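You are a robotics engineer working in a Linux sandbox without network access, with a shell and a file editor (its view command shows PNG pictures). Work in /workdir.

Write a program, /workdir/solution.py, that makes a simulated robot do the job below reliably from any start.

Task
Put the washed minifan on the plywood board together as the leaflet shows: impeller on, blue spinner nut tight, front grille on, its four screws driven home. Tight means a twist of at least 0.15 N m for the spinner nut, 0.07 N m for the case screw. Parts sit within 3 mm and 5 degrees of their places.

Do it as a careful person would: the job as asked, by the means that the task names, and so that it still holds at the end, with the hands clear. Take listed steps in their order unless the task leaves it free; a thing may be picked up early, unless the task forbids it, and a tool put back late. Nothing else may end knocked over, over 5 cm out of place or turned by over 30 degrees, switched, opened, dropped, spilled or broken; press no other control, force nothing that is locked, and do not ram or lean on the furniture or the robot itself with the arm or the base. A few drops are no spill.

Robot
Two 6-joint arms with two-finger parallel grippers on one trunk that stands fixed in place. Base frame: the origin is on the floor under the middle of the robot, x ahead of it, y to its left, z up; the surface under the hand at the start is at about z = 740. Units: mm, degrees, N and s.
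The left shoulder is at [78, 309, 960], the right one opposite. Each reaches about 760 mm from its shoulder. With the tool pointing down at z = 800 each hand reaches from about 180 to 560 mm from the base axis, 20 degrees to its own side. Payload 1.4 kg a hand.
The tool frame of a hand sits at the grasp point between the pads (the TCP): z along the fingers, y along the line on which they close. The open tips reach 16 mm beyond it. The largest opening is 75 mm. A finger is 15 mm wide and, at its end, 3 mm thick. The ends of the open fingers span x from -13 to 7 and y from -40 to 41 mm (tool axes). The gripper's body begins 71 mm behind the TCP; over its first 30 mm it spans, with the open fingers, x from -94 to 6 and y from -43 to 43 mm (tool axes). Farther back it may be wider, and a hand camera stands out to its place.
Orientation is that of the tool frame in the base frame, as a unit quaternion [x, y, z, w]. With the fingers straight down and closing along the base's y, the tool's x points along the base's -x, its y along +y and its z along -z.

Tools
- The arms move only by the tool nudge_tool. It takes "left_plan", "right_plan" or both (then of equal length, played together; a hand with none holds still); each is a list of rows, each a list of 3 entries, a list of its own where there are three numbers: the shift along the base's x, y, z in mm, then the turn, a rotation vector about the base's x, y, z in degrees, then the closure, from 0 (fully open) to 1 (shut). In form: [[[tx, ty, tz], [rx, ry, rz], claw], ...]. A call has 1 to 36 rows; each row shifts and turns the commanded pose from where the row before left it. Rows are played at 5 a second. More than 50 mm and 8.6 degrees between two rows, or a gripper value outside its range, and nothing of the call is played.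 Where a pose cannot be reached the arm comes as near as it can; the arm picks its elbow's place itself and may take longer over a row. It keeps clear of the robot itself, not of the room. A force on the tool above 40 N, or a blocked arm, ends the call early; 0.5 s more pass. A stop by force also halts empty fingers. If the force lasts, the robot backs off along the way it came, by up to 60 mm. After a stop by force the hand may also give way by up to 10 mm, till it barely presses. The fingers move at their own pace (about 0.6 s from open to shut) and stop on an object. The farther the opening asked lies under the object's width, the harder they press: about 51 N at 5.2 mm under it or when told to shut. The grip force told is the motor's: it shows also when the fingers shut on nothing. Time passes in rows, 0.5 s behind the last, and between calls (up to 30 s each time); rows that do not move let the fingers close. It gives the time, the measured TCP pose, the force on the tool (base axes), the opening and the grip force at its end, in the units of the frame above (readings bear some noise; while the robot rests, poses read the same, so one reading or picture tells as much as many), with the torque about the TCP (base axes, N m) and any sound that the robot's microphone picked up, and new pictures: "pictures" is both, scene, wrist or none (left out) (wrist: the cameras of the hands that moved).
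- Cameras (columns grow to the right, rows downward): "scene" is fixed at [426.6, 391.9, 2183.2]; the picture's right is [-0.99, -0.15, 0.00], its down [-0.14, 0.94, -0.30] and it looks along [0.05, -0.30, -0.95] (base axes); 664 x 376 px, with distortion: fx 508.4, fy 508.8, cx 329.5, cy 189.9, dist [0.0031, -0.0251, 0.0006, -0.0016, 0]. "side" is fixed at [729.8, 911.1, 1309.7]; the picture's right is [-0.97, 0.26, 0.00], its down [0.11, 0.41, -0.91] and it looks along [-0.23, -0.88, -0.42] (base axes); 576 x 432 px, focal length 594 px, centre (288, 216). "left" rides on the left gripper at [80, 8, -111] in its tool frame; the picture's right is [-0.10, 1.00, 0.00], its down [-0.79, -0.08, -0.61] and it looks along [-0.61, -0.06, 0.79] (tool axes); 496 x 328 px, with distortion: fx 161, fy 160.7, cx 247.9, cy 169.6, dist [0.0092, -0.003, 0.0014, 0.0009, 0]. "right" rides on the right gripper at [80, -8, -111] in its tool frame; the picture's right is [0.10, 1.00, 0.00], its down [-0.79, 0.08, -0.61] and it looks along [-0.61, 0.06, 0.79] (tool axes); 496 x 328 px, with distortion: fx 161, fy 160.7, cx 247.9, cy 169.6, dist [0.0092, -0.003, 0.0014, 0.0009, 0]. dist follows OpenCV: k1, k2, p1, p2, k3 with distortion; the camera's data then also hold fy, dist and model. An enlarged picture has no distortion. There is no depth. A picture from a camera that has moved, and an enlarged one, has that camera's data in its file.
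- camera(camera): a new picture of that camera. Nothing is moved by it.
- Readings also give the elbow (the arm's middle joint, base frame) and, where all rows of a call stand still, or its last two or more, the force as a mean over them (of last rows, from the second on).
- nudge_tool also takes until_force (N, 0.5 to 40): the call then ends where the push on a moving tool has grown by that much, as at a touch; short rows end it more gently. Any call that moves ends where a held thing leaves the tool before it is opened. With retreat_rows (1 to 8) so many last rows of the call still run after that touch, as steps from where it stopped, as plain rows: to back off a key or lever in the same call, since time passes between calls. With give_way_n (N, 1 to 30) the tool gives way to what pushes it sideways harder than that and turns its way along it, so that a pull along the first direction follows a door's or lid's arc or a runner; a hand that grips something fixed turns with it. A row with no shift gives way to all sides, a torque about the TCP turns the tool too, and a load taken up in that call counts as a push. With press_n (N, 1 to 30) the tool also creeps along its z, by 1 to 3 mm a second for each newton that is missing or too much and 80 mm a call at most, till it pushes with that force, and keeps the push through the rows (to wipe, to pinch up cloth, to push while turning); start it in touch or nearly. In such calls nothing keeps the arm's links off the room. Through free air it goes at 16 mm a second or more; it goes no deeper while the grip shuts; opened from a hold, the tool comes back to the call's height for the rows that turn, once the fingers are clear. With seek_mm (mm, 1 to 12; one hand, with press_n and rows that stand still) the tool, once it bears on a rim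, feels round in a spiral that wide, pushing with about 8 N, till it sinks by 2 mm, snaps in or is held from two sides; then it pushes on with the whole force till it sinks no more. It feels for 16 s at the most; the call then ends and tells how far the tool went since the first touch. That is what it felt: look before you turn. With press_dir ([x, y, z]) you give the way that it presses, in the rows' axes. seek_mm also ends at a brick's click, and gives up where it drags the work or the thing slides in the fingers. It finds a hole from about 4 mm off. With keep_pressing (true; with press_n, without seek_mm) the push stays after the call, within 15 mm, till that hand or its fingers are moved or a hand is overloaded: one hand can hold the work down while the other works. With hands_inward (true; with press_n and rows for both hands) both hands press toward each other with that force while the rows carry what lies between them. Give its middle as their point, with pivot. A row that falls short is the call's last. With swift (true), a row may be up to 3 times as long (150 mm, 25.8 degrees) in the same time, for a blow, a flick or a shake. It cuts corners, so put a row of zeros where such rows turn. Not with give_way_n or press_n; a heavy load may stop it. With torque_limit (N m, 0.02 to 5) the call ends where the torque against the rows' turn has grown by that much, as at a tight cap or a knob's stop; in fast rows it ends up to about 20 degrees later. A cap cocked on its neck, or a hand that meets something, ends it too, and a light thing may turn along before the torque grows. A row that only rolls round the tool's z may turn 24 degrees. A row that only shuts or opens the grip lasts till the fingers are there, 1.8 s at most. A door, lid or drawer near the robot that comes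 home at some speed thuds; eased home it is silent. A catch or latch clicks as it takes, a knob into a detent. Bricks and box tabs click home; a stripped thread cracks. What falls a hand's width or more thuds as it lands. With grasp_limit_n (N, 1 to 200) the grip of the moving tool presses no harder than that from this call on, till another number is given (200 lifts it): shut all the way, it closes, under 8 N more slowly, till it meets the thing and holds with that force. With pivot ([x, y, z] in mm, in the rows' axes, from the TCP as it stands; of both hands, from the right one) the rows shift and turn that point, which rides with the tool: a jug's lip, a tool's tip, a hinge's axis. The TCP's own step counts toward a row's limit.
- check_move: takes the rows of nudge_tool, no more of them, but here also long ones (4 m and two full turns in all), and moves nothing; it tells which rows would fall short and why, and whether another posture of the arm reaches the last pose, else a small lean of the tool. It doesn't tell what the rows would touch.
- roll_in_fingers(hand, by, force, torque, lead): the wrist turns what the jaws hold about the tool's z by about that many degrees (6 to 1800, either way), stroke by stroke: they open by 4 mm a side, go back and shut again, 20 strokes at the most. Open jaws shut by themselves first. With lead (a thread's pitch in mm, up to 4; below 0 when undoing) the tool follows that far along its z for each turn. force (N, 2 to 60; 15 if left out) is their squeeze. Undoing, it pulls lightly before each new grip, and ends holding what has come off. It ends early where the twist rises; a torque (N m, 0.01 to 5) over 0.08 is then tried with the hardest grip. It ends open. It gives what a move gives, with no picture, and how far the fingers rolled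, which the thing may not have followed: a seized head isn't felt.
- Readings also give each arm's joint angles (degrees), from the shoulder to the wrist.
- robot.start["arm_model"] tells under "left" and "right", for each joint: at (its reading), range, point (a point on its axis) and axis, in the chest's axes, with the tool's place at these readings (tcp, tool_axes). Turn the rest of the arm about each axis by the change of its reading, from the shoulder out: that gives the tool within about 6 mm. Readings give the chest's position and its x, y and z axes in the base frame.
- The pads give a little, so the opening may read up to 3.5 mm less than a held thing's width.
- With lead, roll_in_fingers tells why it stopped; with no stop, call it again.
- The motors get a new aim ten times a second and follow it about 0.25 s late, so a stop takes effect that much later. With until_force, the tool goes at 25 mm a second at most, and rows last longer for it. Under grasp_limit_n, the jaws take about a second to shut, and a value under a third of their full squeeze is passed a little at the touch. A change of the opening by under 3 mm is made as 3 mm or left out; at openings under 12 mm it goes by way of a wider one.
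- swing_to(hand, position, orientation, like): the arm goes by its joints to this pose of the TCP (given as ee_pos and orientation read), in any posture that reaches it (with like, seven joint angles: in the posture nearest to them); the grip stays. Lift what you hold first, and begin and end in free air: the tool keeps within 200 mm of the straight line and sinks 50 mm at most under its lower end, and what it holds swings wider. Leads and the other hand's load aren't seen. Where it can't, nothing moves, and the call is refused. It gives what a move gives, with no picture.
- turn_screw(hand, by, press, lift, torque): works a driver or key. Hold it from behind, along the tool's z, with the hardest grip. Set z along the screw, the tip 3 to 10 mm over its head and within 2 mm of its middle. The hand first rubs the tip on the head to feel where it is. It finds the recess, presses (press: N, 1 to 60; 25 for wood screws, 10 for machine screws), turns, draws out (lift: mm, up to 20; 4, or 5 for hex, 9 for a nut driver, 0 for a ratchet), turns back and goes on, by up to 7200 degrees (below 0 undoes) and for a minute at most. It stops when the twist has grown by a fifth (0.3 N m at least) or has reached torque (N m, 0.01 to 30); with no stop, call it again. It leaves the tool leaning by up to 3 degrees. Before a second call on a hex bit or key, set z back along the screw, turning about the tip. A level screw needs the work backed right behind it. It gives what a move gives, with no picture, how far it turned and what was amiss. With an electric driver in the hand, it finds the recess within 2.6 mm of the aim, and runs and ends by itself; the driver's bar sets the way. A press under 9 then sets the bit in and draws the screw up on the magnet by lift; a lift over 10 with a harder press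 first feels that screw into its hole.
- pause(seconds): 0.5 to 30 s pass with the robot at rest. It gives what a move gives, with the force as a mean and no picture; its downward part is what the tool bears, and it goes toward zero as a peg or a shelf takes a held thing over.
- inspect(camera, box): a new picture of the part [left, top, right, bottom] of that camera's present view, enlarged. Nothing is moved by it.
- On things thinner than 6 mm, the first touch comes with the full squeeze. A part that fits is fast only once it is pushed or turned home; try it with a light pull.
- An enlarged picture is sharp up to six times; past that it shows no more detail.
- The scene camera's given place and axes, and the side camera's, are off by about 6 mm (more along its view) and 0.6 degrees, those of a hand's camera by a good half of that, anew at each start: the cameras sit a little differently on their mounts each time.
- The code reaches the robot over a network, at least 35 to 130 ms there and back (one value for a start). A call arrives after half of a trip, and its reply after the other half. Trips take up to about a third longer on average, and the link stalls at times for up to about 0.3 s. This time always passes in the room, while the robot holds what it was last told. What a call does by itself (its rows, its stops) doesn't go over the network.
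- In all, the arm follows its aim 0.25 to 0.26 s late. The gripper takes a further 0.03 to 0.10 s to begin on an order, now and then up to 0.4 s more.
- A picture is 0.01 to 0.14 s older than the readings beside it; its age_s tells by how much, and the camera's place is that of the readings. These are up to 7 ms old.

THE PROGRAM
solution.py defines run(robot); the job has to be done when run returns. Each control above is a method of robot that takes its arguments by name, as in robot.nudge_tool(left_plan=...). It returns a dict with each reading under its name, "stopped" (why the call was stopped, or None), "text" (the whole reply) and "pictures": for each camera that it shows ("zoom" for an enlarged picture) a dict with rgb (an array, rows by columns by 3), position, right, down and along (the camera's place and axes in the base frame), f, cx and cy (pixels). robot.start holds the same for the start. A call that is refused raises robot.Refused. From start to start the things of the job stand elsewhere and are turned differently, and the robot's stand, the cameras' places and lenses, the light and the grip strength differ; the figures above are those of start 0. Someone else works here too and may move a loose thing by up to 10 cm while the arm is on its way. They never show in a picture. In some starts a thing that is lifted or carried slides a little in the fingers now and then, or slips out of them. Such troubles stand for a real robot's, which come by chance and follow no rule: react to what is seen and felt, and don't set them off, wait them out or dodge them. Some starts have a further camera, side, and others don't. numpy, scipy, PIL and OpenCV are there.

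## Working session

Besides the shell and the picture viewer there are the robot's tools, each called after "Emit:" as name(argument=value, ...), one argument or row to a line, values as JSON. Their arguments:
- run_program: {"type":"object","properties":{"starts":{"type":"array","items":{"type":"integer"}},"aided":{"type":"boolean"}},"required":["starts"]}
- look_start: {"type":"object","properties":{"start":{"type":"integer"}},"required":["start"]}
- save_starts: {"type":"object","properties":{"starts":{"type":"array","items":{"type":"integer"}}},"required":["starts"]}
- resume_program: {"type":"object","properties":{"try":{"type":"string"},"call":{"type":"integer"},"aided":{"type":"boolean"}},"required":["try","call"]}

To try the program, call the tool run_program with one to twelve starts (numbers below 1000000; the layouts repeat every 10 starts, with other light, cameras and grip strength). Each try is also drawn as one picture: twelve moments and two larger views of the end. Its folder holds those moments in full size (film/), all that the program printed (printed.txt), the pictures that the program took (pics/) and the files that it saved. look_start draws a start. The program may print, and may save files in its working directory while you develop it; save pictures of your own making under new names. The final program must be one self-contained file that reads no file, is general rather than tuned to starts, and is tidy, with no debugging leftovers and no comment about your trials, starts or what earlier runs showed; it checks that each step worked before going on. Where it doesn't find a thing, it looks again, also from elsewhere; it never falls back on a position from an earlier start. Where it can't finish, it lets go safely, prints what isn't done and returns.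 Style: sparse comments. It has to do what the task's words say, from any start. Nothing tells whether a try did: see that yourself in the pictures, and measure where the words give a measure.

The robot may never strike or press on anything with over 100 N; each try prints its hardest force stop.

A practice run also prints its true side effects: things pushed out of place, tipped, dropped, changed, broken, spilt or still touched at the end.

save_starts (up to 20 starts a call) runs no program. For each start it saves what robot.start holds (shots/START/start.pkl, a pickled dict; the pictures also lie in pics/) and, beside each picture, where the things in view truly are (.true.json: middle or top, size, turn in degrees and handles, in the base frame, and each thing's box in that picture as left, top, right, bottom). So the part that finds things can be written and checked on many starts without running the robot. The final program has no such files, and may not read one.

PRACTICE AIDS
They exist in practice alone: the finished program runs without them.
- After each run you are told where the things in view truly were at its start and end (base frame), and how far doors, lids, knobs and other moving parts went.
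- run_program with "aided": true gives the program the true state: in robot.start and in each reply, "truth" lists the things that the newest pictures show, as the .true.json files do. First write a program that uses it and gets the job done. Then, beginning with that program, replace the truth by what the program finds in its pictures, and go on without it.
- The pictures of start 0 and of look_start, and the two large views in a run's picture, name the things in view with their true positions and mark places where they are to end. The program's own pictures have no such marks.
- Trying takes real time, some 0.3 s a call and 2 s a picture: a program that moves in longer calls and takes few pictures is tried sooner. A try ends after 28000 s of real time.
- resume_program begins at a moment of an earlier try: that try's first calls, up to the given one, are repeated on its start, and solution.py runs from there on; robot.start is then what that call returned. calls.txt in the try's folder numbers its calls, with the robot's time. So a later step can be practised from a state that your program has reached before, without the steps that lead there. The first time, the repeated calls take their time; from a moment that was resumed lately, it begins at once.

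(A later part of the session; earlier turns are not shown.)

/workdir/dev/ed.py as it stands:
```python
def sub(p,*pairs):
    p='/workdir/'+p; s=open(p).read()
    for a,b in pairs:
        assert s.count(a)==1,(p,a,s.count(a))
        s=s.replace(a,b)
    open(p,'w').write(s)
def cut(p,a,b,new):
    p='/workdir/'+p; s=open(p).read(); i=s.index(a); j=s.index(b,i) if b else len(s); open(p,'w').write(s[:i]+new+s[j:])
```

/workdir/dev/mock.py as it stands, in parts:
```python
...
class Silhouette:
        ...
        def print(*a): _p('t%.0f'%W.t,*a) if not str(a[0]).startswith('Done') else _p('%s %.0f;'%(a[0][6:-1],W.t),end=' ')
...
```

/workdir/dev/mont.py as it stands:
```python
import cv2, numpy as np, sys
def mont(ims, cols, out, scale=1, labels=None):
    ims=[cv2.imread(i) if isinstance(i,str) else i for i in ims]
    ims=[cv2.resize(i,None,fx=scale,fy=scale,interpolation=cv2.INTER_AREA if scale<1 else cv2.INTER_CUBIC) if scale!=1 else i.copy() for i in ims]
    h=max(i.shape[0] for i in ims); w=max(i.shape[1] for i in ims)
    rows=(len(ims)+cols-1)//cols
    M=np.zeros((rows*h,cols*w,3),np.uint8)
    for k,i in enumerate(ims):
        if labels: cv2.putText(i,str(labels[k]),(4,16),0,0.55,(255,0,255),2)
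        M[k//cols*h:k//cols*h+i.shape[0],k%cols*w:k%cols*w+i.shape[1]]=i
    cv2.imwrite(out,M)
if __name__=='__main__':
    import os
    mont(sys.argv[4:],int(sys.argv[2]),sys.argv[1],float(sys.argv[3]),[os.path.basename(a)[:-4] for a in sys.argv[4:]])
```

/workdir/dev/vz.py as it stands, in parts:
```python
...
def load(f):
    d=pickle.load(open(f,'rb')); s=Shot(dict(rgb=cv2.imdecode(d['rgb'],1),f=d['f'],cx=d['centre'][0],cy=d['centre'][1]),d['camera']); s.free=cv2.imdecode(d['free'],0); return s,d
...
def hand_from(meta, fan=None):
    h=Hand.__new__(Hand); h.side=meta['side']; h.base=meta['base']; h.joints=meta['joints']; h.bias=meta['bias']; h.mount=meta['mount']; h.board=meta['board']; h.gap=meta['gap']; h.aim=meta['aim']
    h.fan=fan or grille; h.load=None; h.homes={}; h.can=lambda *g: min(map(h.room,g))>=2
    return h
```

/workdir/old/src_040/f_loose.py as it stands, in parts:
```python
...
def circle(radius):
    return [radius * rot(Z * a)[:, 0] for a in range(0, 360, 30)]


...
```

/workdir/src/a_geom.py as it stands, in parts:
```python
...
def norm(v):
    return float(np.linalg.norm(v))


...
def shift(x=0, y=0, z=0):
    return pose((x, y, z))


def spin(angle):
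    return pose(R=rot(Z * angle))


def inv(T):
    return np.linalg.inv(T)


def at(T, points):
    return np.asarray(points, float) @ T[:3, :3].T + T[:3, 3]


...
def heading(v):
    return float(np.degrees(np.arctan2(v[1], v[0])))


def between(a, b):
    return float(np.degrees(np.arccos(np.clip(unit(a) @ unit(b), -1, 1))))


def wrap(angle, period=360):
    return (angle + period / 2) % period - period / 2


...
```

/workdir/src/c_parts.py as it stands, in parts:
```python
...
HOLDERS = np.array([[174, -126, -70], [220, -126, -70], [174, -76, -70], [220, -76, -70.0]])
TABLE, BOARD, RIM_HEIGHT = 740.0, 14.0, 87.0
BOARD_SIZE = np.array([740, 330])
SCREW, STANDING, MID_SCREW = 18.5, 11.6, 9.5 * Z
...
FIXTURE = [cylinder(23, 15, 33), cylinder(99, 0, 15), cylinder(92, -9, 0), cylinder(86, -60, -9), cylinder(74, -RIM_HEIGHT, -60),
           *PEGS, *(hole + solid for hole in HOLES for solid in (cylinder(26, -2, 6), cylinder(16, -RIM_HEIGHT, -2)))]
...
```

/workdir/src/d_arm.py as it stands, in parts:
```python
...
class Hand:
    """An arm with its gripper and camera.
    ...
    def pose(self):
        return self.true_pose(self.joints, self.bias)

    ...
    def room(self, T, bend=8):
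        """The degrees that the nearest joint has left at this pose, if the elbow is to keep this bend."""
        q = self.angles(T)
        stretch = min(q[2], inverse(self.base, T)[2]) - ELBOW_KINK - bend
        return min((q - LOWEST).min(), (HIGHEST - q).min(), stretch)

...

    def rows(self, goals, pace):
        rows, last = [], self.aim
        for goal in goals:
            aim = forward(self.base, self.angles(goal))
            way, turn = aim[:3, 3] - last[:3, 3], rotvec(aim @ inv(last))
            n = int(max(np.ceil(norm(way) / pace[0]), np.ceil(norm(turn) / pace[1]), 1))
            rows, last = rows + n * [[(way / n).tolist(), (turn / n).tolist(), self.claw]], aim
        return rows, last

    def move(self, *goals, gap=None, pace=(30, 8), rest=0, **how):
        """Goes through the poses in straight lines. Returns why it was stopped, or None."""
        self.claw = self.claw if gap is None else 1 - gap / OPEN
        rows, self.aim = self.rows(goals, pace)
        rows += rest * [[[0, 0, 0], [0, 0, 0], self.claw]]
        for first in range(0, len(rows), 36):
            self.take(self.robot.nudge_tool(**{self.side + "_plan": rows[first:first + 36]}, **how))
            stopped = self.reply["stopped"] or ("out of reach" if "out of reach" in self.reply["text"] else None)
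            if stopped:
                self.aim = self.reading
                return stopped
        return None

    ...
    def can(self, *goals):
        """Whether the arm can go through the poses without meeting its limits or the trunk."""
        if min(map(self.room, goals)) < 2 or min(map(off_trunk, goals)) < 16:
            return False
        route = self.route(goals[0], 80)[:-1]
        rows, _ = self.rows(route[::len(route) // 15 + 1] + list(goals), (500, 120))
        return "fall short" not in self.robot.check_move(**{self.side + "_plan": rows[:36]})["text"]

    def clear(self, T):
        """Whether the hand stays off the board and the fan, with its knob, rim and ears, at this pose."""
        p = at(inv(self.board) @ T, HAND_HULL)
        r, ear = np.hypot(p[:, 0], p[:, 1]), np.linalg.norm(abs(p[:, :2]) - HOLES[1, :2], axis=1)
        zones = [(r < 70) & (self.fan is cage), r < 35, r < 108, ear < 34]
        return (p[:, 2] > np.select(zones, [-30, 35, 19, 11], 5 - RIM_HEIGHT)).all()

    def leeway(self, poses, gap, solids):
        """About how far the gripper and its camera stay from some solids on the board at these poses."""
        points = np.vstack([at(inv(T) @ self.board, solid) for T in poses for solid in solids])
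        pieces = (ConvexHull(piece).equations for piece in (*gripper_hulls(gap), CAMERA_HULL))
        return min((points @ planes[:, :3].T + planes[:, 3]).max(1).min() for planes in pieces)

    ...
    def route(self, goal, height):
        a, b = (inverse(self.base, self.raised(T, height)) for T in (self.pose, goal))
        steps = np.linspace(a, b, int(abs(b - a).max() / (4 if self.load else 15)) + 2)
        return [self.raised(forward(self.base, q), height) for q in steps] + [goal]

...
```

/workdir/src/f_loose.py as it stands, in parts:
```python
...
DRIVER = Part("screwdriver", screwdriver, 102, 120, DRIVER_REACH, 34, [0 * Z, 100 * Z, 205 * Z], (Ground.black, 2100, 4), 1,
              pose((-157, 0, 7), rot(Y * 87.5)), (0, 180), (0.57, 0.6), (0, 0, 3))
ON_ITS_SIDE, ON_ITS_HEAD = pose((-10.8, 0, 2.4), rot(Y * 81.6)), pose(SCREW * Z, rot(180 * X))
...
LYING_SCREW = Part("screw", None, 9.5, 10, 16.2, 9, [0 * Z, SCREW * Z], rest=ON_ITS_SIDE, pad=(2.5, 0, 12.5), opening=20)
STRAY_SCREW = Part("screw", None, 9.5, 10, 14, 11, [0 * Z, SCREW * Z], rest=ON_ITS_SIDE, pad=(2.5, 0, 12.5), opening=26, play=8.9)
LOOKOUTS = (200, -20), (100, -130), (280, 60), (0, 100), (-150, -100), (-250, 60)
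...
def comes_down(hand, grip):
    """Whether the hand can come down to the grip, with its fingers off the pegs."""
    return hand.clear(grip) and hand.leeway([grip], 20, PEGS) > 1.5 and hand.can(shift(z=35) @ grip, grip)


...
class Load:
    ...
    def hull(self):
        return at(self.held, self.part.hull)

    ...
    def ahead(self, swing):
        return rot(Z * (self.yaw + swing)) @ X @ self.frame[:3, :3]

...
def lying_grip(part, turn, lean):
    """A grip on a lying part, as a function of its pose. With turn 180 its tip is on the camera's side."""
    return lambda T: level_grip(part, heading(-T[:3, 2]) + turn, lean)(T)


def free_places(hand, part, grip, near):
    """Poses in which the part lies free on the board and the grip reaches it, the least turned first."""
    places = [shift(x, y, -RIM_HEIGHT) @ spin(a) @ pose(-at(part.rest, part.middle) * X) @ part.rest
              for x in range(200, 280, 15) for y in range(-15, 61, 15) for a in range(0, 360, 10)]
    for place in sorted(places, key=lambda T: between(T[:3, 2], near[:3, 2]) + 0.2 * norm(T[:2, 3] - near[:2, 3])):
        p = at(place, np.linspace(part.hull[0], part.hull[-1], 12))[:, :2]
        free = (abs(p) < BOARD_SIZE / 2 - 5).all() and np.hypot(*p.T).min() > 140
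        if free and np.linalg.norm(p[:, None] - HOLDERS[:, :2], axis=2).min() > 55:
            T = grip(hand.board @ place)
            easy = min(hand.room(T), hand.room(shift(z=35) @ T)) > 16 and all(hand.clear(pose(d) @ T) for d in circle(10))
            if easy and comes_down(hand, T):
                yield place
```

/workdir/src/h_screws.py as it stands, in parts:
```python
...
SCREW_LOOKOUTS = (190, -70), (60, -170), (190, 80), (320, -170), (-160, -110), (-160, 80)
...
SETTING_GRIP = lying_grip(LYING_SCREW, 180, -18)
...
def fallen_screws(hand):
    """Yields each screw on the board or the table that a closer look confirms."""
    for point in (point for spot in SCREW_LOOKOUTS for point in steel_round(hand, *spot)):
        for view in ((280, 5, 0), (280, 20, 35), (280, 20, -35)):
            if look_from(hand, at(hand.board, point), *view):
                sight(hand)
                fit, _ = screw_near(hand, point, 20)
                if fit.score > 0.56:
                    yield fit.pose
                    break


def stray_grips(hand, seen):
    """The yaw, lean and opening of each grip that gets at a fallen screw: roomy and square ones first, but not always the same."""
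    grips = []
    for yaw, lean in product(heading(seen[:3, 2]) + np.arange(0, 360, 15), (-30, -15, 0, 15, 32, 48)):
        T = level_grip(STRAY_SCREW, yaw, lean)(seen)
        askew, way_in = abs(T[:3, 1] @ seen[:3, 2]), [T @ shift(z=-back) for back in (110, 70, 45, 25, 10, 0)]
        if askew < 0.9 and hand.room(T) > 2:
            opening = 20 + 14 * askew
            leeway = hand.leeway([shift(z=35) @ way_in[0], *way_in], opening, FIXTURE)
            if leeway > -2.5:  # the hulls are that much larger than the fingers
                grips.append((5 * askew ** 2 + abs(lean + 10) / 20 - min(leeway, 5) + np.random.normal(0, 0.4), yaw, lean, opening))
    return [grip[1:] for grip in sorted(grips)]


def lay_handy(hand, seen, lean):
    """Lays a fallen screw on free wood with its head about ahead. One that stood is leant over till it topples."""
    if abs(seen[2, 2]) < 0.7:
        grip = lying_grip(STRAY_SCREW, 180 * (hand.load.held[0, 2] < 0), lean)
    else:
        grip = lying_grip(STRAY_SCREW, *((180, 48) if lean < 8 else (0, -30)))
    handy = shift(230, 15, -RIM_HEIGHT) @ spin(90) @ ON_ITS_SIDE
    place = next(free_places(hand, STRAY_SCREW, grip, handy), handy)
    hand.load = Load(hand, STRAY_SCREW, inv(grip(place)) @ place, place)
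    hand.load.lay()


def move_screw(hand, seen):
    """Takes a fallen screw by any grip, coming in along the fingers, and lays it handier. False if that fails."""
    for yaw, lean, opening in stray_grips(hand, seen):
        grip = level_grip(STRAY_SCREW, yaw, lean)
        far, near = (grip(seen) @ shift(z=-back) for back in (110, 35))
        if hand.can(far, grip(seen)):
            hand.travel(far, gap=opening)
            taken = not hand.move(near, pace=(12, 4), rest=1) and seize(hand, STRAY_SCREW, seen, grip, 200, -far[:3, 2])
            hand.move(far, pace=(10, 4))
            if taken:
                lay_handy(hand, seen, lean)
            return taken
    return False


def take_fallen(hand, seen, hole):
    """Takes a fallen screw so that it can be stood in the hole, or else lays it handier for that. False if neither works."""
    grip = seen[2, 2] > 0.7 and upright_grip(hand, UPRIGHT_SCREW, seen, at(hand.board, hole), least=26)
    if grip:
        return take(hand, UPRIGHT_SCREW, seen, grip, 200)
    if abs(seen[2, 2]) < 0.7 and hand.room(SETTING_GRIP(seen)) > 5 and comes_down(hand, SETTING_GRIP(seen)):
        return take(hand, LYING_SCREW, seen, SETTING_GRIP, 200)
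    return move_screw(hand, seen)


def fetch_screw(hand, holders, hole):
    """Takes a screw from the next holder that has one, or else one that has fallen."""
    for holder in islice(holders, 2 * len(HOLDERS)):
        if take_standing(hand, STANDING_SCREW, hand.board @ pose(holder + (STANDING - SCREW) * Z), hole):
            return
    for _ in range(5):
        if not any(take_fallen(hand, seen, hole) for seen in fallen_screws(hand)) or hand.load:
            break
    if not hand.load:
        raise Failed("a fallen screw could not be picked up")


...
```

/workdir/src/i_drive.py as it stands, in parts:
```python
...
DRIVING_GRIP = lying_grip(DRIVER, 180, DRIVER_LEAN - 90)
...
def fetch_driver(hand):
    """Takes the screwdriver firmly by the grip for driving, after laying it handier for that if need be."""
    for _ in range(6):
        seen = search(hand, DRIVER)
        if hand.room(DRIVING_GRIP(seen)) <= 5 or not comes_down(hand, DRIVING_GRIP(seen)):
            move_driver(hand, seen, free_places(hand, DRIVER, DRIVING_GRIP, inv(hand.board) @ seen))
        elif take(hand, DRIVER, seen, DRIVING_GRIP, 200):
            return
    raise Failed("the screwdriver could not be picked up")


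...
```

```bash
cd /workdir && cat > /tmp/e1.py <<'EOF'
exec(open('dev/ed.py').read())
sub('src/d_arm.py',
 ("""    def rows(self, goals, pace):
        rows, last = [], self.aim
""","""    def rows(self, last, goals, pace):
        rows = []
"""),
 ("rows, self.aim = self.rows(goals, pace)","rows, self.aim = self.rows(self.aim, goals, pace)"),
 ("rows, _ = self.rows(route[::len(route) // 15 + 1] + list(goals), (500, 120))","rows, _ = self.rows(self.reading, route[::len(route) // 15 + 1] + list(goals), (500, 120))"))
sub('src/f_loose.py',
 ("9.5, 10, 14, 11, [0 * Z, SCREW * Z], rest=ON_ITS_SIDE, pad=(2.5, 0, 12.5), opening=26, play=8.9)","9.5, 10, 14, 8.3, [0 * Z, SCREW * Z], rest=ON_ITS_SIDE, pad=(2.5, 0, 12.5), opening=26, play=6.2)"))
cut('src/f_loose.py','def free_places(',None,'''def at_ease(hand, grip):
    return min(hand.room(grip), hand.room(shift(z=35) @ grip)) > 16 and all(hand.clear(pose(d) @ grip) for d in circle(10))


def free_places(hand, part, near, *grips):
    """Poses in which the part lies free on the board and all the grips reach it, the least turned first."""
    places = [shift(x, y, -RIM_HEIGHT) @ spin(a) @ pose(-at(part.rest, part.middle) * X) @ part.rest
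              for x in range(200, 280, 15) for y in range(-15, 61, 15) for a in range(0, 360, 10)]
    for place in sorted(places, key=lambda T: between(T[:3, 2], near[:3, 2]) + 0.2 * norm(T[:2, 3] - near[:2, 3])):
        p = at(place, np.linspace(part.hull[0], part.hull[-1], 12))[:, :2]
        free = (abs(p) < BOARD_SIZE / 2 - 5).all() and np.hypot(*p.T).min() > 140
        if free and np.linalg.norm(p[:, None] - HOLDERS[:, :2], axis=2).min() > 55:
            poses = [grip(hand.board @ place) for grip in grips]
            if all(at_ease(hand, T) for T in poses) and all(comes_down(hand, T) for T in poses):
                yield place
''')
sub('src/i_drive.py',("free_places(hand, DRIVER, DRIVING_GRIP, inv(hand.board) @ seen)","free_places(hand, DRIVER, inv(hand.board) @ seen, DRIVING_GRIP)"))
sub('src/h_screws.py',
 ("for view in ((280, 5, 0), (280, 20, 35), (280, 20, -35)):","for view in islice(views, 3):"),
 ('''    for point in (point for spot in SCREW_LOOKOUTS''','''    views = cycle([(280, 5, 0), (280, 20, 35), (280, 20, -35)])
    for point in (point for spot in SCREW_LOOKOUTS'''),
 ('''def stray_grips(hand, seen):
    """The yaw, lean and opening of each grip that gets at a fallen screw: roomy and square ones first, but not always the same."""''',
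  '''def stray_grips(hand, seen, misses):
    """The yaw, lean and opening of each grip that gets at a fallen screw: roomy and square ones first, more mixed after each miss."""'''),
 ('''            leeway = hand.leeway([shift(z=35) @ way_in[0], *way_in], opening, FIXTURE)
            if leeway > -2.5:  # the hulls are that much larger than the fingers
                grips.append((5 * askew ** 2 + abs(lean + 10) / 20 - min(leeway, 5) + np.random.normal(0, 0.4), yaw, lean, opening))
''','''            leeway = min(hand.leeway([shift(z=35) @ way_in[0], *way_in], opening, FIXTURE), hand.leeway([T], 6, FIXTURE))
            if leeway > -2.5:  # the hulls are that much larger than the fingers
                awkward = 5 * askew ** 2 + abs(lean + 10) / 20 + T[:3, 0] @ seen[:3, 2]
                grips.append((awkward - min(leeway, 7) + np.random.normal(0, 0.3 + misses), yaw, lean, opening))
'''),
 ('''    handy = shift(230, 15, -RIM_HEIGHT) @ spin(90) @ ON_ITS_SIDE
    place = next(free_places(hand, STRAY_SCREW, grip, handy), handy)
''','''    handy = shift(260, -15, -RIM_HEIGHT) @ spin(90) @ ON_ITS_SIDE
    onward = SETTING_GRIP, lying_grip(STRAY_SCREW, 180, 0), grip
    place = next((T for other in onward for T in free_places(hand, STRAY_SCREW, handy, grip, other)), handy)
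'''),
 ('"""Lays a fallen screw on free wood with its head about ahead.','"""Lays a fallen screw on free wood, where it can be taken anew.'),
 ("def move_screw(hand, seen):","def move_screw(hand, seen, misses):"),
 ("in stray_grips(hand, seen):","in stray_grips(hand, seen, misses):"),
 ("def take_fallen(hand, seen, hole):","def take_fallen(hand, seen, hole, misses):"),
 ("return move_screw(hand, seen)","return move_screw(hand, seen, misses)"),
 ("any(take_fallen(hand, seen, hole) for seen in fallen_screws(hand))","any(take_fallen(hand, seen, hole, k) for k, seen in enumerate(fallen_screws(hand)))"))
EOF
python3 /tmp/e1.py && grep -n "\.rows(\|free_places\|stray_grips\|move_screw\|take_fallen" dev/watch.py dev/e40.py dev/e42.py dev/mock*.py | cut -c1-220; cat dev/t103.py | head -30
```

```text
dev/watch.py:58:wrapf('stray_grips', lambda r, h, seen: (len(r), [(int(wrap(y - heading(seen[:3, 2]))), l, int(o)) for y, l, o in r[:4]]))
dev/watch.py:59:wrapf('move_screw', lambda r, h, seen: (now(h), r, 'TRUE', h.shot() and loose(h)))
dev/watch.py:60:wrapf('take_fallen', lambda r, h, seen, hole: (now(h), r, bool(h.load), at(inv(h.board) @ seen, MID_SCREW), '%.1f' % seen[2, 2]))
dev/e42.py:13:        rows, s.aim = s.rows(r[:k] + [T], (30, 8)); rows = rows[:36]
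exec(open('/workdir/dev/vz.py').read())
for run in sorted(glob.glob('runs/041_*')):
    f=sorted(glob.glob(run+'/s*_20.pkl'))[0]; h=hand_from(load(f)[1]['meta']); out=[]
    for x,y in ((230,15),(275,-15),(200,-15),(270,-90),(125,-135)):
        rooms=[]
        for a in range(0,360,10):
            T=SETTING_GRIP(h.board@shift(x,y,-87)@spin(a)@ON_ITS_SIDE)
            rooms.append(min(h.room(T),h.room(shift(z=35)@T)) if h.clear(T) and off_trunk(T)>30 else -9)
        out.append(''.join('#' if r>16 else '+' if r>5 else '.' for r in np.roll(rooms,6)[:30]))
    print(run[-2:],*out)
```

```bash
cd /workdir && sed -i 's/lambda r, h, seen: (len(r)/lambda r, h, seen, k: (k, len(r)/; s/wrapf(.move_screw., lambda r, h, seen:/wrapf("move_screw", lambda r, h, seen, k:/; s/lambda r, h, seen, hole: (now(h), r, bool(h.load), at/lambda r, h, seen, hole, k: (now(h), r, bool(h.load), at/' dev/watch.py && sed -i 's/s.rows(r\[:k\]/s.rows(s.aim, r[:k]/' dev/e42.py && grep -n "s.rows\|\.rows(" dev/e4*.py | cut -c1-160; sed -n 55,62p dev/watch.py | cut -c1-200
cat > dev/t104.py <<'EOF'
exec(open('/workdir/dev/vz.py').read())
import time
Hand.can=lambda s,*g: min(map(s.room,g))>=2 and min(map(off_trunk,g))>=16
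for run in sorted(glob.glob('runs/041_*')):
    f=sorted(glob.glob(run+'/s*_20.pkl'))[0]; h=hand_from(load(f)[1]['meta']); out=[]; t0=time.time()
    handy = shift(260, -15, -RIM_HEIGHT) @ spin(90) @ ON_ITS_SIDE
    for turn in (180,0):
      for lean in (-30,-15,0,15,32,48):
        grip=lying_grip(STRAY_SCREW,turn,lean)
        onward = SETTING_GRIP, lying_grip(STRAY_SCREW, 180, 0), grip
        k,T=next(((k,T) for k,other in enumerate(onward) for T in free_places(h,STRAY_SCREW,handy,grip,other)),(9,handy))
        out.append('%d:%4d'%(k,wrap(heading(T[:3,2]))))
    print(run[-2:],*out,'%.0fs'%(time.time()-t0))
EOF
OMP_NUM_THREADS=1 timeout 550 python3 dev/t104.py
```

```text
dev/e41.py:14:        rows, s.aim = s.rows(r[:k] + [T], (30, 8)); rows = rows[:36]
dev/e42.py:13:        rows, s.aim = s.rows(s.aim, r[:k] + [T], (30, 8)); rows = rows[:36]
wrapf('stand_screw', lambda r, h, e, hole: (now(h), r, h.shot() and trs(at(h.board, hole))))
def loose(h): return [(at(inv(h.board), t['centre']), t['tilt']) for t in LAST.get('case screw', []) if t['centre'][2] < 771 or t['tilt'] > 10]
wrapf('steel_round', lambda r, h, x, y: (now(h), x, y, r, 'TRUE', h.shot() and loose(h)))
wrapf('stray_grips', lambda r, h, seen, k: (k, len(r), [(int(wrap(y - heading(seen[:3, 2]))), l, int(o)) for y, l, o in r[:4]]))
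wrapf("move_screw", lambda r, h, seen, k: (now(h), r, 'TRUE', h.shot() and loose(h)))
wrapf('take_fallen', lambda r, h, seen, hole, k: (now(h), r, bool(h.load), at(inv(h.board) @ seen, MID_SCREW), '%.1f' % seen[2, 2]))
wrapf('find_again', lambda r, h: (now(h), h.board[:3, 3]))
wrapf('strokes', lambda r, s, n: (now(s.hand), r), Drive)
84 0:  90 0:  90 0:  90 0:  90 0:  90 0:  90 0:  80 0:  80 0:  70 0:  60 0:  50 0:  40 2s
85 0:  90 0:  90 0:  90 0:  90 0:  90 0:  90 0:  90 0:  80 0:  70 0:  60 0:  50 0:  40 2s
86 0:  20 0:  40 0:  40 0:  40 0:  40 0:  40 0:  40 0:  30 0:  30 0:  20 0:  20 0:  10 14s
87 0:  30 0:  50 0:  50 0:  50 0:  50 0:  50 0:  40 0:  30 0:  30 0:  20 0:  10 0:   0 13s
88 0:  90 0:  90 0:  90 0:  90 0:  90 0:  90 0:  90 0:  80 0:  70 0:  60 0:  50 0:  40 2s
89 0:  30 0:  40 0:  40 0:  40 0:  40 0:  40 0:  30 0:  30 0:  20 0:  20 0:  10 0:   0 15s
90 0:  90 0:  90 0:  90 0:  90 0:  90 0:  90 0:  90 0:  90 0:  80 0:  70 0:  60 0:  50 2s
91 0:  90 0:  90 0:  90 0:  90 0:  90 0:  90 0:  90 0:  80 0:  70 0:  70 0:  50 0:  40 2s
92 0: 170 0: 160 0: 160 0: 160 0: 160 0: 160 0: 160 0: 160 0: 160 0: 170 0:   0 0: -10 19s
93 0:  30 0:  50 0:  50 0:  50 0:  50 0:  50 0:  30 0:  30 0:  20 0:  20 0:  10 0:   0 14s
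```

```bash
cd /workdir && cat > /tmp/e2.py <<'EOF'
exec(open('dev/ed.py').read())
sub('src/h_screws.py',
 ('''    onward = SETTING_GRIP, lying_grip(STRAY_SCREW, 180, 0), grip
    place = next((T for other in onward for T in free_places(hand, STRAY_SCREW, handy, grip, other)), handy)
''','''    place = next(free_places(hand, STRAY_SCREW, handy, grip, SETTING_GRIP), handy)
'''))
EOF
python3 /tmp/e2.py && cat src/*.py > solution.py && python3 dev/names.py; (OMP_NUM_THREADS=1 timeout 560 python3 dev/mock.py "range(0,3)" > /tmp/m1.txt 2>&1 & OMP_NUM_THREADS=1 timeout 560 python3 dev/mock.py "range(3,6)" "slip=.3,catch=.1,blind=.03" > /tmp/m2.txt 2>&1; wait); tail -n 30 /tmp/m1.txt | cut -c1-200; tail -n 40 /tmp/m2.txt | cut -c1-200
```

```text
unused local step in slopes
unused local zero in slopes
unused local radius in circle
unused local ring in cylinder
unused local g in lambda
unused local b in lambda
unused local g in lambda
unused local gap in gripper_hulls
unused local solids in leeway
unused local ground in find_board
unused local doubt in search
unused local shot in search
unused local place in upright_grip
unused local pose_at in arc
unused local point in screw_near
unused local proud in find_heads
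unused local play in put_screws
longest line 136
== start 0
board in reach 42; impeller on 81; spinner nut tight 288; grille on 324; screws in 499; screws driven home 1815; left hand empty 1815; left hand clear 1816; right hand empty 1830; board back 1891; scr
  sim 1901 s, 1329 calls, 289 pics, cpu 33 board [-1.9  0.5  0.   0.   0.  -0. ] driver [-0.  -1.9 -0.4] [-41.0, -11.0, 0.0, -80.0, -8.5, -8.5, -8.5, -8.5]
== start 1
board in reach 40; impeller on 80; spinner nut tight 285; grille on 321; screws in 495; screws driven home 1811; left hand empty 1811; left hand clear 1812; right hand empty 1825; board back 1885; scr
  sim 1895 s, 1324 calls, 289 pics, cpu 32 board [-0.1 -0.   0.   0.   0.   0.1] driver [-0.  -0.1 -0.2] [-41.0, -11.0, 0.0, -80.0, -8.5, -8.5, -8.5, -8.5]
== start 2
board in reach 43; impeller on 82; spinner nut tight 286; grille on 323; screws in 475; screws driven home 1832; left hand empty 1832; left hand clear 1834; right hand empty 1849; board back 1913; scr
  sim 1922 s, 1345 calls, 293 pics, cpu 31 board [-0.   0.1  0.   0.   0.  -0.1] driver [ 0.  -0.   0.2] [-41.0, -11.0, 0.0, -80.0, -8.5, -8.5, -8.5, -8.5]
== start 3
board in reach 51; impeller on 90; spinner nut tight 292; grille on 327; screws in 654; screws driven home 2035; left hand empty 2035; left hand clear 2036; right hand empty 2051; board back 2122; scr
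  sim 2131 s, 1550 calls, 370 pics, cpu 40 board [-1.4  1.   0.   0.   0.  -0. ] driver [-0.  -1.4 -1. ] [-41.0, -11.0, 0.0, -80.0, -8.5, -8.5, -8.5, -8.5]
== start 4
board in reach 43; impeller on 94; spinner nut tight 299; grille on 345; screws in 547; screws driven home 1868; left hand empty 1868; left hand clear 1869; right hand empty 1882; board back 1946; scr
  sim 1956 s, 1387 calls, 313 pics, cpu 33 board [-0.1 -0.   0.   0.   0.   0.1] driver [-0.  -0.1 -0.3] [-41.0, -11.0, 0.0, -80.0, -8.5, -8.5, -8.5, -8.5]
== start 5
board in reach 42; impeller on 91; spinner nut tight 298; grille on 377; t1295 Not done: screws in (1 of the screws could not be stood in the holes).
t1295 Not done: screws driven home.
left hand empty 1295; left hand clear 1296; right hand empty 1296; board back 1320; screwdriver back 1320; right hand clear 1325; 
  sim 1325 s, 1332 calls, 650 pics, cpu 50 board [-0.1 -0.1  0.   0.   0.   0.1] driver [-0.  -0.1 -0.2] [-41.0, -11.0, 0.0, -80.0, -4.2, -4.2, -84.6, -4.2]
```

```bash
cd /workdir && cat src/a_geom.py src/b_vision.py
```

```text
from contextlib import suppress
from itertools import cycle, islice, product

import cv2
import numpy as np
from scipy.ndimage import median_filter
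from scipy.spatial import ConvexHull
from scipy.spatial.transform import Rotation

# Units: mm, degrees, N. A pose is a 4 x 4 matrix.
X, Y, Z = np.eye(3)


def norm(v):
    return float(np.linalg.norm(v))


def unit(v):
    return np.asarray(v, float) / np.linalg.norm(v, axis=-1, keepdims=True)


def rot(v):
    return cv2.Rodrigues(np.radians(np.asarray(v, float)))[0]


def rotvec(R):
    return np.degrees(Rotation.from_matrix(R[:3, :3]).as_rotvec())


def pose(p=(0, 0, 0), R=np.eye(3)):
    T = np.eye(4)
    T[:3, :3], T[:3, 3] = R, p
    return T


def shift(x=0, y=0, z=0):
    return pose((x, y, z))


def spin(angle):
    return pose(R=rot(Z * angle))


def inv(T):
    return np.linalg.inv(T)


def at(T, points):
    return np.asarray(points, float) @ T[:3, :3].T + T[:3, 3]


def stepped(T, x):
    return T @ pose(x[:3], rot(x[3:]))


def offset(A, B):
    """The shift and turn, in the axes of A, that lead from A to B."""
    D = inv(A) @ B
    return np.r_[D[:3, 3], rotvec(D)]


def heading(v):
    return float(np.degrees(np.arctan2(v[1], v[0])))


def between(a, b):
    return float(np.degrees(np.arccos(np.clip(unit(a) @ unit(b), -1, 1))))


def wrap(angle, period=360):
    return (angle + period / 2) % period - period / 2


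def slopes(function, n, step=0.01):
    """The Jacobian of a function of n numbers, at zero."""
    zero = function(np.zeros(n))
    return np.stack([(function(step * e) - zero) / step for e in np.eye(n)], -1)


def spread(*deviations):
    """A pose's covariance from deviations along and about its axes: two numbers, or six."""
    return np.diag(np.repeat(deviations, 6 // len(deviations)) ** 2.0)


def carried(doubt, T):
    """The covariance of G @ T, given that of G."""
    slope = slopes(lambda x: offset(T, stepped(np.eye(4), x) @ T), 6)
    return slope @ doubt @ slope.T


def circle(radius, n=12):
    return [radius * rot(Z * a)[:, 0] for a in np.arange(n) * 360 / n]


def cylinder(radius, z0, z1):
    """Points all over the side of an upright cylinder."""
    ring = np.array(circle(radius, max(int(radius), 12)))
    return np.vstack([ring + z * Z for z in np.linspace(z0, z1, int(z1 - z0) // 6 + 2)])


def leaning(yaw, lean):
    """Tool axes with level jaws, the fingers leaning from straight down toward yaw."""
    return rot(Z * yaw) @ rot(-Y * lean) @ np.diag([-1.0, 1, -1])


# ---------------------------------------------------------------- pictures

TONES = {
    "light": lambda r, g, b: r + g + b + 40,
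    "dark": lambda r, g, b: -(r + g + b + 40),
    "yellow": lambda r, g, b: np.maximum(np.minimum(r, g) - b, 0) + 15,
    "blue": lambda r, g, b: np.maximum(b - r + 20, 0) + 25,
    "orange": lambda r, g, b: np.maximum(r - 1.2 * g, 0) + 15,
    "white": lambda r, g, b: 100 * (b + 10) / (r + 10),
}


def blurred(image, sigma):
    return cv2.GaussianBlur(image, (0, 0), sigma)


class Shot:
    """An undistorted picture with its camera's pose."""

    def __init__(self, picture, camera=None):
        self.rgb = np.asarray(picture["rgb"], np.float32)
        self.f, self.centre = picture["f"], np.array([picture["cx"], picture["cy"]])
        if camera is None:
            axes = np.column_stack([picture[k] for k in ("right", "down", "along")])
            camera = pose(picture["position"], Rotation.from_matrix(axes).as_matrix())
        self.camera = camera
        self.free = np.ones(self.rgb.shape[:2], np.uint8)
        self.cache = {}

    def local(self, points):
        return (points - self.camera[:3, 3]) @ self.camera[:3, :3]

    def pixel(self, points):
        q = self.local(points)
        return self.centre + self.f * q[..., :2] / np.maximum(q[..., 2:], 1)

    def ray(self, pixel):
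        d = (np.asarray(pixel, float) - self.centre) / self.f
        return np.concatenate([d, np.ones_like(d[..., :1])], -1) @ self.camera[:3, :3].T

    def on_plane(self, pixel, frame, z):
        """Where the pixel's ray meets the height z of frame, in that frame."""
        eye, d = at(inv(frame), self.camera[:3, 3]), self.ray(pixel) @ frame[:3, :3]
        return eye + d * (z - eye[2]) / d[..., 2:]

    def hide(self, points):
        hull = cv2.convexHull(np.clip(self.pixel(points), -3000, 3000).astype(np.int32))
        cv2.fillConvexPoly(self.free, hull, 0)

    def hide_gripper(self, T, gap):
        for hull in gripper_hulls(gap):
            self.hide(at(T, hull))

    def sees(self, pixel):
        u, v = np.round(pixel[..., 0]).astype(int), np.round(pixel[..., 1]).astype(int)
        h, w = self.free.shape
        return (u > 2) & (u < w - 3) & (v > 2) & (v < h - 3) & (self.free[v.clip(0, h - 1), u.clip(0, w - 1)] > 0)

    def tone(self, name, blur=0.7):
        """A grey picture in which one kind of surface stands out."""
        if (name, blur) not in self.cache:
            self.cache[name, blur] = blurred(TONES[name](*np.moveaxis(self.rgb, 2, 0)), blur)
        return self.cache[name, blur]

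    def excess(self, image):
        """By how much each pixel exceeds what is usual round it."""
        free = self.free[::8, ::8] > 0
        coarse = np.where(free, image[::8, ::8], np.median(image[::8, ::8][free]) if free.any() else 0)
        return image - cv2.resize(median_filter(coarse, 13), image.shape[::-1])

    def steel(self):
        """From 0 to 1, how much each pixel looks like bright steel: greyer and more finely marked than its ground."""
        r, g, b = np.moveaxis(self.rgb + 10, 2, 0)
        light, tint = np.log(r + g + b), np.log(blurred(b, 1) / blurred(r, 1))
        marked = blurred(abs(blurred(light, 0.7) - blurred(light, 1.6)), 1.2)
        signs = np.maximum(self.excess(tint), 0) / 0.2 + self.excess(marked) / 0.045
        return np.tanh(np.maximum(signs, 0) ** 2) * self.free


class Ground:
    """A shot redrawn from straight above, at one height of a frame, 2 mm to a cell."""

    def __init__(self, shot, frame, z, half_x, half_y):
        x, y = np.meshgrid(np.arange(-half_x, half_x, 2.0), np.arange(-half_y, half_y, 2.0))
        self.points = np.dstack([x, y, np.full_like(x, z)])
        pixel = shot.pixel(at(frame, self.points))
        self.seen = shot.sees(pixel)
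        self.r, self.g, self.b = np.moveaxis(sample(shot.rgb, pixel), 2, 0) + 1

    def yellow(self):
        return self.seen & (self.b < 0.45 * self.g) & (self.g > 0.72 * self.r) & (self.g > 50)

    def pale(self):
        """Less coloured than the wood round it."""
        tint = self.b / self.r
        wood = self.seen & (tint > 0.35) & (abs(self.points[..., :2]) < BOARD_SIZE / 2).all(2)
        return self.seen & (tint > 1.17 * np.percentile(tint[wood if wood.any() else self.seen], 45))

    def white(self):
        return self.pale() & (self.b < 1.25 * self.r) & (self.b > 0.8 * np.median(self.b[self.seen]))

    def black(self):
        return self.pale() & (self.r < 0.6 * np.median(self.r[self.seen]))

    def blue(self):
        return self.seen & (self.b > 1.6 * self.r) & (self.b > 1.1 * self.g)

    def blobs(self, mask, area, bridge):
        """The middle and the heading of each patch of about this area, the likeliest first."""
        mask = cv2.morphologyEx(mask.astype(np.uint8), cv2.MORPH_OPEN, np.ones((2, 2), np.uint8))
        mask = cv2.morphologyEx(mask, cv2.MORPH_CLOSE, np.ones((bridge // 2 | 1,) * 2, np.uint8))
        _, labels, stats, _ = cv2.connectedComponentsWithStats(mask)
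        misfit = abs(np.log(4 * stats[:, 4] / area))
        for k in (k for k in np.argsort(misfit) if k and misfit[k] < 1.2):
            points = self.points[labels == k]
            yield points.mean(0), heading(np.linalg.eigh(np.cov(points[:, :2].T))[1][:, 1])

    def peaks(self, mask, radius, count):
        """The places round which the mask is densest, each with the share of the disc that it fills."""
        disc = cv2.getStructuringElement(cv2.MORPH_ELLIPSE, (int(radius) | 1,) * 2).astype(np.float32)
        share = cv2.filter2D(mask.astype(np.float32), -1, disc / disc.sum(), borderType=cv2.BORDER_CONSTANT)
        for _ in range(count):
            best = np.unravel_index(share.argmax(), share.shape)
            yield self.points[best], float(share[best])
            share[np.linalg.norm(self.points - self.points[best], axis=2) < 1.4 * radius] = 0


def sample(image, pixel):
    pixel = np.asarray(pixel, np.float32)
    flat = pixel.reshape(-1, pixel.shape[-2], 2)
    out = cv2.remap(image, flat[..., 0], flat[..., 1], cv2.INTER_LINEAR, borderMode=cv2.BORDER_REPLICATE)
    return out.reshape(pixel.shape[:-1] + image.shape[2:])


class Outline:
    """Points on a thing's edges. At each, its tone falls toward the direction out."""

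    def __init__(self, eye):
        self.eye, self.parts = eye, []

    def add(self, points, along, out, tone, signed=True, weight=1.0, keep=None):
        shown = slice(None) if keep is None else keep(points)
        points, along, out = (np.broadcast_to(a, points.shape)[shown] for a in (points, along, out))
        n = len(points)
        self.parts.append((points, along, out, np.full(n, tone, "U8"), np.full(n, signed), np.full(n, weight)))

    def ring(self, centre, radius, n, tone, side=0, hole=False, slope=0.0, **how):
        """side: 1 for the half that faces the eye, -1 for the other half."""
        a = (np.arange(n) + 0.5) * 2 * np.pi / n
        out = np.c_[np.cos(a), np.sin(a), 0 * a]
        points = np.asarray(centre, float) + radius * out
        shown = side * np.einsum("ij,ij->i", self.eye - points, out + slope * Z) >= 0
        self.add(points[shown], np.cross(Z, out[shown]), out[shown] * (-1 if hole else 1), tone, **how)

    def line(self, a, b, n, out, tone, **how):
        self.add(np.linspace(a, b, n), unit(np.subtract(b, a)), np.asarray(out, float), tone, **how)

    def flanks(self, centre, radius, z0, z1, n, tone, upper=None, **how):
        """The two side lines of an upright cylinder, or of a cone with another upper radius."""
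        centre = np.array([centre[0], centre[1], 0.0])
        toward = (self.eye - centre) * (1, 1, 0)
        if norm(toward) > 1.2 * radius:
            for sign in (1, -1):
                out = rot(Z * sign * np.degrees(np.arccos(radius / norm(toward)))) @ unit(toward)
                self.line(centre + radius * out + z0 * Z, centre + (upper or radius) * out + z1 * Z, n, out, tone, **how)

    def band(self, z, radius, n, tone, out, **how):
        """The line between two colours round an upright cylinder, as far as it faces the eye."""
        a = np.radians(heading(self.eye) + np.linspace(-55, 55, n // 2))
        radial = np.c_[np.cos(a), np.sin(a), 0 * a]
        self.add(radius * radial + z * Z, np.cross(Z, radial), out, tone, **how)


def in_sight(eye, points, centre, radius, z0, z1, inner=0.0):
    """Whether the lines from the eye to the points pass clear of an upright cylinder or tube."""
    heights = np.linspace(z0, z1, 6)[:, None]
    t = (heights - points[:, 2]) / (eye[2] - points[:, 2])
    r = np.linalg.norm(points[:, :2] + t[..., None] * (eye - points)[:, :2] - centre[:2], axis=2)
    return ~((t > 1e-4) & (r < radius) & (r >= inner)).any(0)


class Edges:
    """An outline as one shot shows it with the thing at a given pose."""

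    def __init__(self, shot, model, T, margin=0):
        outline = Outline(at(inv(T), shot.camera[:3, 3]))
        model(outline)
        points, along, out, tone, signed, weight = (np.concatenate(a) for a in zip(*outline.parts))
        pixel = shot.pixel(at(T, points))
        tangent = shot.pixel(at(T, points + 0.1 * along)) - pixel + 1e-9
        normal = unit(tangent[:, ::-1] * (1, -1))
        normal *= np.sign(((shot.pixel(at(T, points + 0.1 * out)) - pixel) * normal).sum(1) + 1e-12)[:, None]
        size = np.array(shot.free.shape[::-1])
        shown = (abs(pixel - size / 2) < size / 2 + margin).all(1) if margin else shot.sees(pixel)
        self.points, self.pixel, self.normal = points[shown], pixel[shown], normal[shown]
        self.tone, self.signed, self.weight = tone[shown], signed[shown], weight[shown]

    def fall(self, shot, pixel, span, blur):
        """How much the tone falls across each edge at pixel[edge, candidate]: as it is, and as a share of it."""
        inside, outside = np.ones((2,) + pixel.shape[:2], np.float32)
        for name in set(self.tone):
            k = self.tone == name
            image, step = shot.tone(name, blur), self.normal[k, None] * span
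            inside[k], outside[k] = sample(image, pixel[k] - step), sample(image, pixel[k] + step)
        fall = np.where(self.signed[:, None], inside - outside, abs(inside - outside)) * shot.sees(pixel)
        return fall, 2 * fall / abs(inside + outside)

    def nearest(self, shot, reach):
        """The offset of the best edge along each normal, whether there is one, and its contrast."""
        s = np.arange(-reach - 1, reach + 1.01, 0.5)
        g, contrast = self.fall(shot, self.pixel[:, None] + self.normal[:, None] * s[:, None], 1.0, 0.7)
        peak = (g[:, 1:-1] >= g[:, :-2]) & (g[:, 1:-1] > g[:, 2:]) & (contrast[:, 1:-1] > 0.03)
        merit = peak * np.tanh(contrast[:, 1:-1] / 0.25) * np.exp(-(s[1:-1] / reach) ** 2)
        k, i = merit.argmax(1) + 1, np.arange(len(g))
        a, b, c = g[i, k - 1], g[i, k], g[i, k + 1]
        return s[k] + 0.25 * (a - c) / np.minimum(a - 2 * b + c, -1e-6), merit.max(1) > 0, contrast[i, k]


class Fit:
    """The pose of an outline in a shot, from a guess and its covariance. score is the share of edges found."""

    def __init__(self, shot, model, guess, doubt, tries=4):
        self.shot, self.model, self.guess, self.doubt = shot, model, guess, doubt
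        self.pose, self.score, self.merit, self.count = guess, 0.0, -np.inf, 0
        self.information = np.zeros((6, 6))
        for start in self.starts(tries):
            self.refine(start)

    def starts(self, tries):
        """Draws poses from the covariance and slides each over the picture."""
        shot, found = self.shot, []
        first = Edges(shot, self.model, self.guess, 40)
        if len(first.points) < 8:
            return []
        middle = first.points.mean(0)
        slope = slopes(lambda x: shot.pixel(at(stepped(self.guess, x), middle)), 6)
        scatter = slope @ self.doubt @ slope.T + 0.5 * np.eye(2)
        gain = self.doubt @ slope.T @ np.linalg.inv(scatter)
        reach = 3 * np.sqrt(scatter.diagonal().max())
        blur = float(np.clip(np.ceil(reach / 20), 1, 3))
        line = np.arange(-min(reach // blur, 45), min(reach // blur, 45) + 1) * blur
        grid = np.stack(np.meshgrid(line, line), -1).reshape(-1, 2)
        far = (grid @ np.linalg.inv(scatter) * grid).sum(1)
        grid, far = grid[far < 10], far[far < 10]
        draws = np.random.default_rng(0).multivariate_normal(np.zeros(6), self.doubt, tries)
        draws[0] = 0
        for x in draws - draws @ slope.T @ gain.T:
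            edges = Edges(shot, self.model, stepped(self.guess, x), 40)
            if len(edges.points) < 8:
                continue
            contrast = edges.fall(shot, edges.pixel[:, None] + grid, blur, blur)[1]
            merit = edges.weight @ np.tanh(contrast / 0.25) * np.exp(-far / 40)
            for _ in range(2):
                best = merit.argmax()
                found.append((merit[best], stepped(self.guess, x + gain @ grid[best])))
                merit[np.linalg.norm(grid - grid[best], axis=1) < 3 * blur] = -1e9
        return [self.guess] + [T for _, T in sorted(found, key=lambda item: -item[0])[:2 + tries // 3]]

    def refine(self, T):
        shot, prior = self.shot, np.linalg.inv(self.doubt)
        for reach in (7, 6, 4.5, 3.5, 2.5, 2, 1.5):
            edges = Edges(shot, self.model, T)
            if len(edges.points) < 8:
                return
            away, found, contrast = edges.nearest(shot, reach)
            slope = slopes(lambda x: (shot.pixel(at(stepped(T, x), edges.points)) * edges.normal).sum(1), 6)
            x, noise = np.zeros(6), max(reach / 4, 0.5)
            before, link = offset(self.guess, T), slopes(lambda x: offset(self.guess, stepped(T, x)), 6)
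            for _ in range(4):
                w = found * edges.weight / (1 + ((away - slope @ x) / noise) ** 2) / noise ** 2 / 3
                information = slope.T @ (w[:, None] * slope)
                x = np.linalg.solve(information + link.T @ prior @ link, slope.T @ (w * away) - link.T @ prior @ before)
            T = stepped(T, x)
        close = found * np.exp(-((away - slope @ x) / 1.2) ** 2) * edges.weight
        merit = close @ np.tanh(abs(contrast) / 0.15) - 0.5 * before @ prior @ before
        if merit > self.merit:
            self.pose, self.merit, self.information = T, merit, information
            self.score, self.count = close.sum() / edges.weight.sum(), len(close)
```

```bash
cd /workdir && cat dev/mock42.py | cut -c1-200 | head -40; grep -n "def drop\|def fall\|slip" dev/mock.py | cut -c1-220; tail -n 25 dev/mock.py | cut -c1-220
```

```text
import sys,os; N=eval(sys.argv[1]); E=sys.argv[2]; sys.argv=['x']
exec(open('/workdir/dev/mock.py').read().split("if __name__")[0])
os.makedirs('/tmp/mk',exist_ok=True); os.chdir('/tmp/mk')
for f in ('hooks','watch',E): exec(compile(open('/workdir/dev/%s.py'%f).read(),f,'exec'))
W=World(N,verbose=False); run(W); print(W.t,[round(float(t.T[2,3]),1) for t in W.things])
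10:    def __init__(w,n,slip=0,catch=0,blind=0,seed=0,verbose=False):
11:        w.start=pickle.load(open(f'/workdir/shots/{n}/start.pkl','rb')); w.rng=np.random.default_rng(seed); w.slip,w.catch,w.blind,w.v=slip,catch,blind,verbose
44:    def drop(w,s,fell=False):
106:                            x.fall=w.rng.integers(2,25) if w.rng.random()<w.slip and x.on!='fan' else None
        s.pose,s.score,s.count,s.information=guess,.2,len(Edges(shot,model,guess).points),np.linalg.inv(spread(.5,.2))
        for T in c:
            a=offset(T,guess)[5]
            if model in(cage,grille): T=T@spin(a-wrap(a,90))
            elif model not in (holders,ear):
                for _ in range(3): T=T@spin(offset(T,guess)[5])
            x=offset(guess,T)
            if x@np.linalg.inv(doubt+spread(.5,.5))@x<20 and w.rng.random()>=w.blind:
                s.pose,s.count=T,len(Edges(shot,model,T).points); s.score=.9 if s.count>8 else 0
        if s.score<.5 or s.count<30: w.say('fit',model.__name__,s.score,s.count)
class Silhouette:
    def __init__(s,shot,poses,reach):
        s.score,s.pose=0,poses[0]; w=W
        for x in w.screws:
            T=w.where(x); m=at(T,MID_SCREW)
            if not x.on and not x.hand and norm((m-at(poses[0],MID_SCREW))[:2])<reach and shot.sees(shot.pixel(m)) and min(between(T[:3,2],P[:3,2]) for P in poses)<20 and w.rng.random()>=w.blind: s.score,s.pose=.75,T
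if __name__=='__main__':
    kw=eval('dict(%s)'%(sys.argv[2] if len(sys.argv)>2 else ''))
    for n in eval(sys.argv[1]):
        t0=time.time(); print('== start',n); W=World(n%20,**dict(dict(seed=n),**kw)); _p=print
        def print(*a): _p('t%.0f'%W.t,*a) if not str(a[0]).startswith('Done') else _p('%s %.0f;'%(a[0][6:-1],W.t),end=' ')
        try: run(W)
        except Exception: traceback.print_exc()
        print=_p
        print('\n  sim %.0f s, %d calls, %d pics, cpu %.0f'%(W.t,W.calls,W.pics,time.time()-t0),'board',offset(W.board0,W.board),'driver',at(inv(W.dr0)@W.where(W.dr),DRIVER.middle)-DRIVER.middle,[round(float(t.T[2,3]),1)
```

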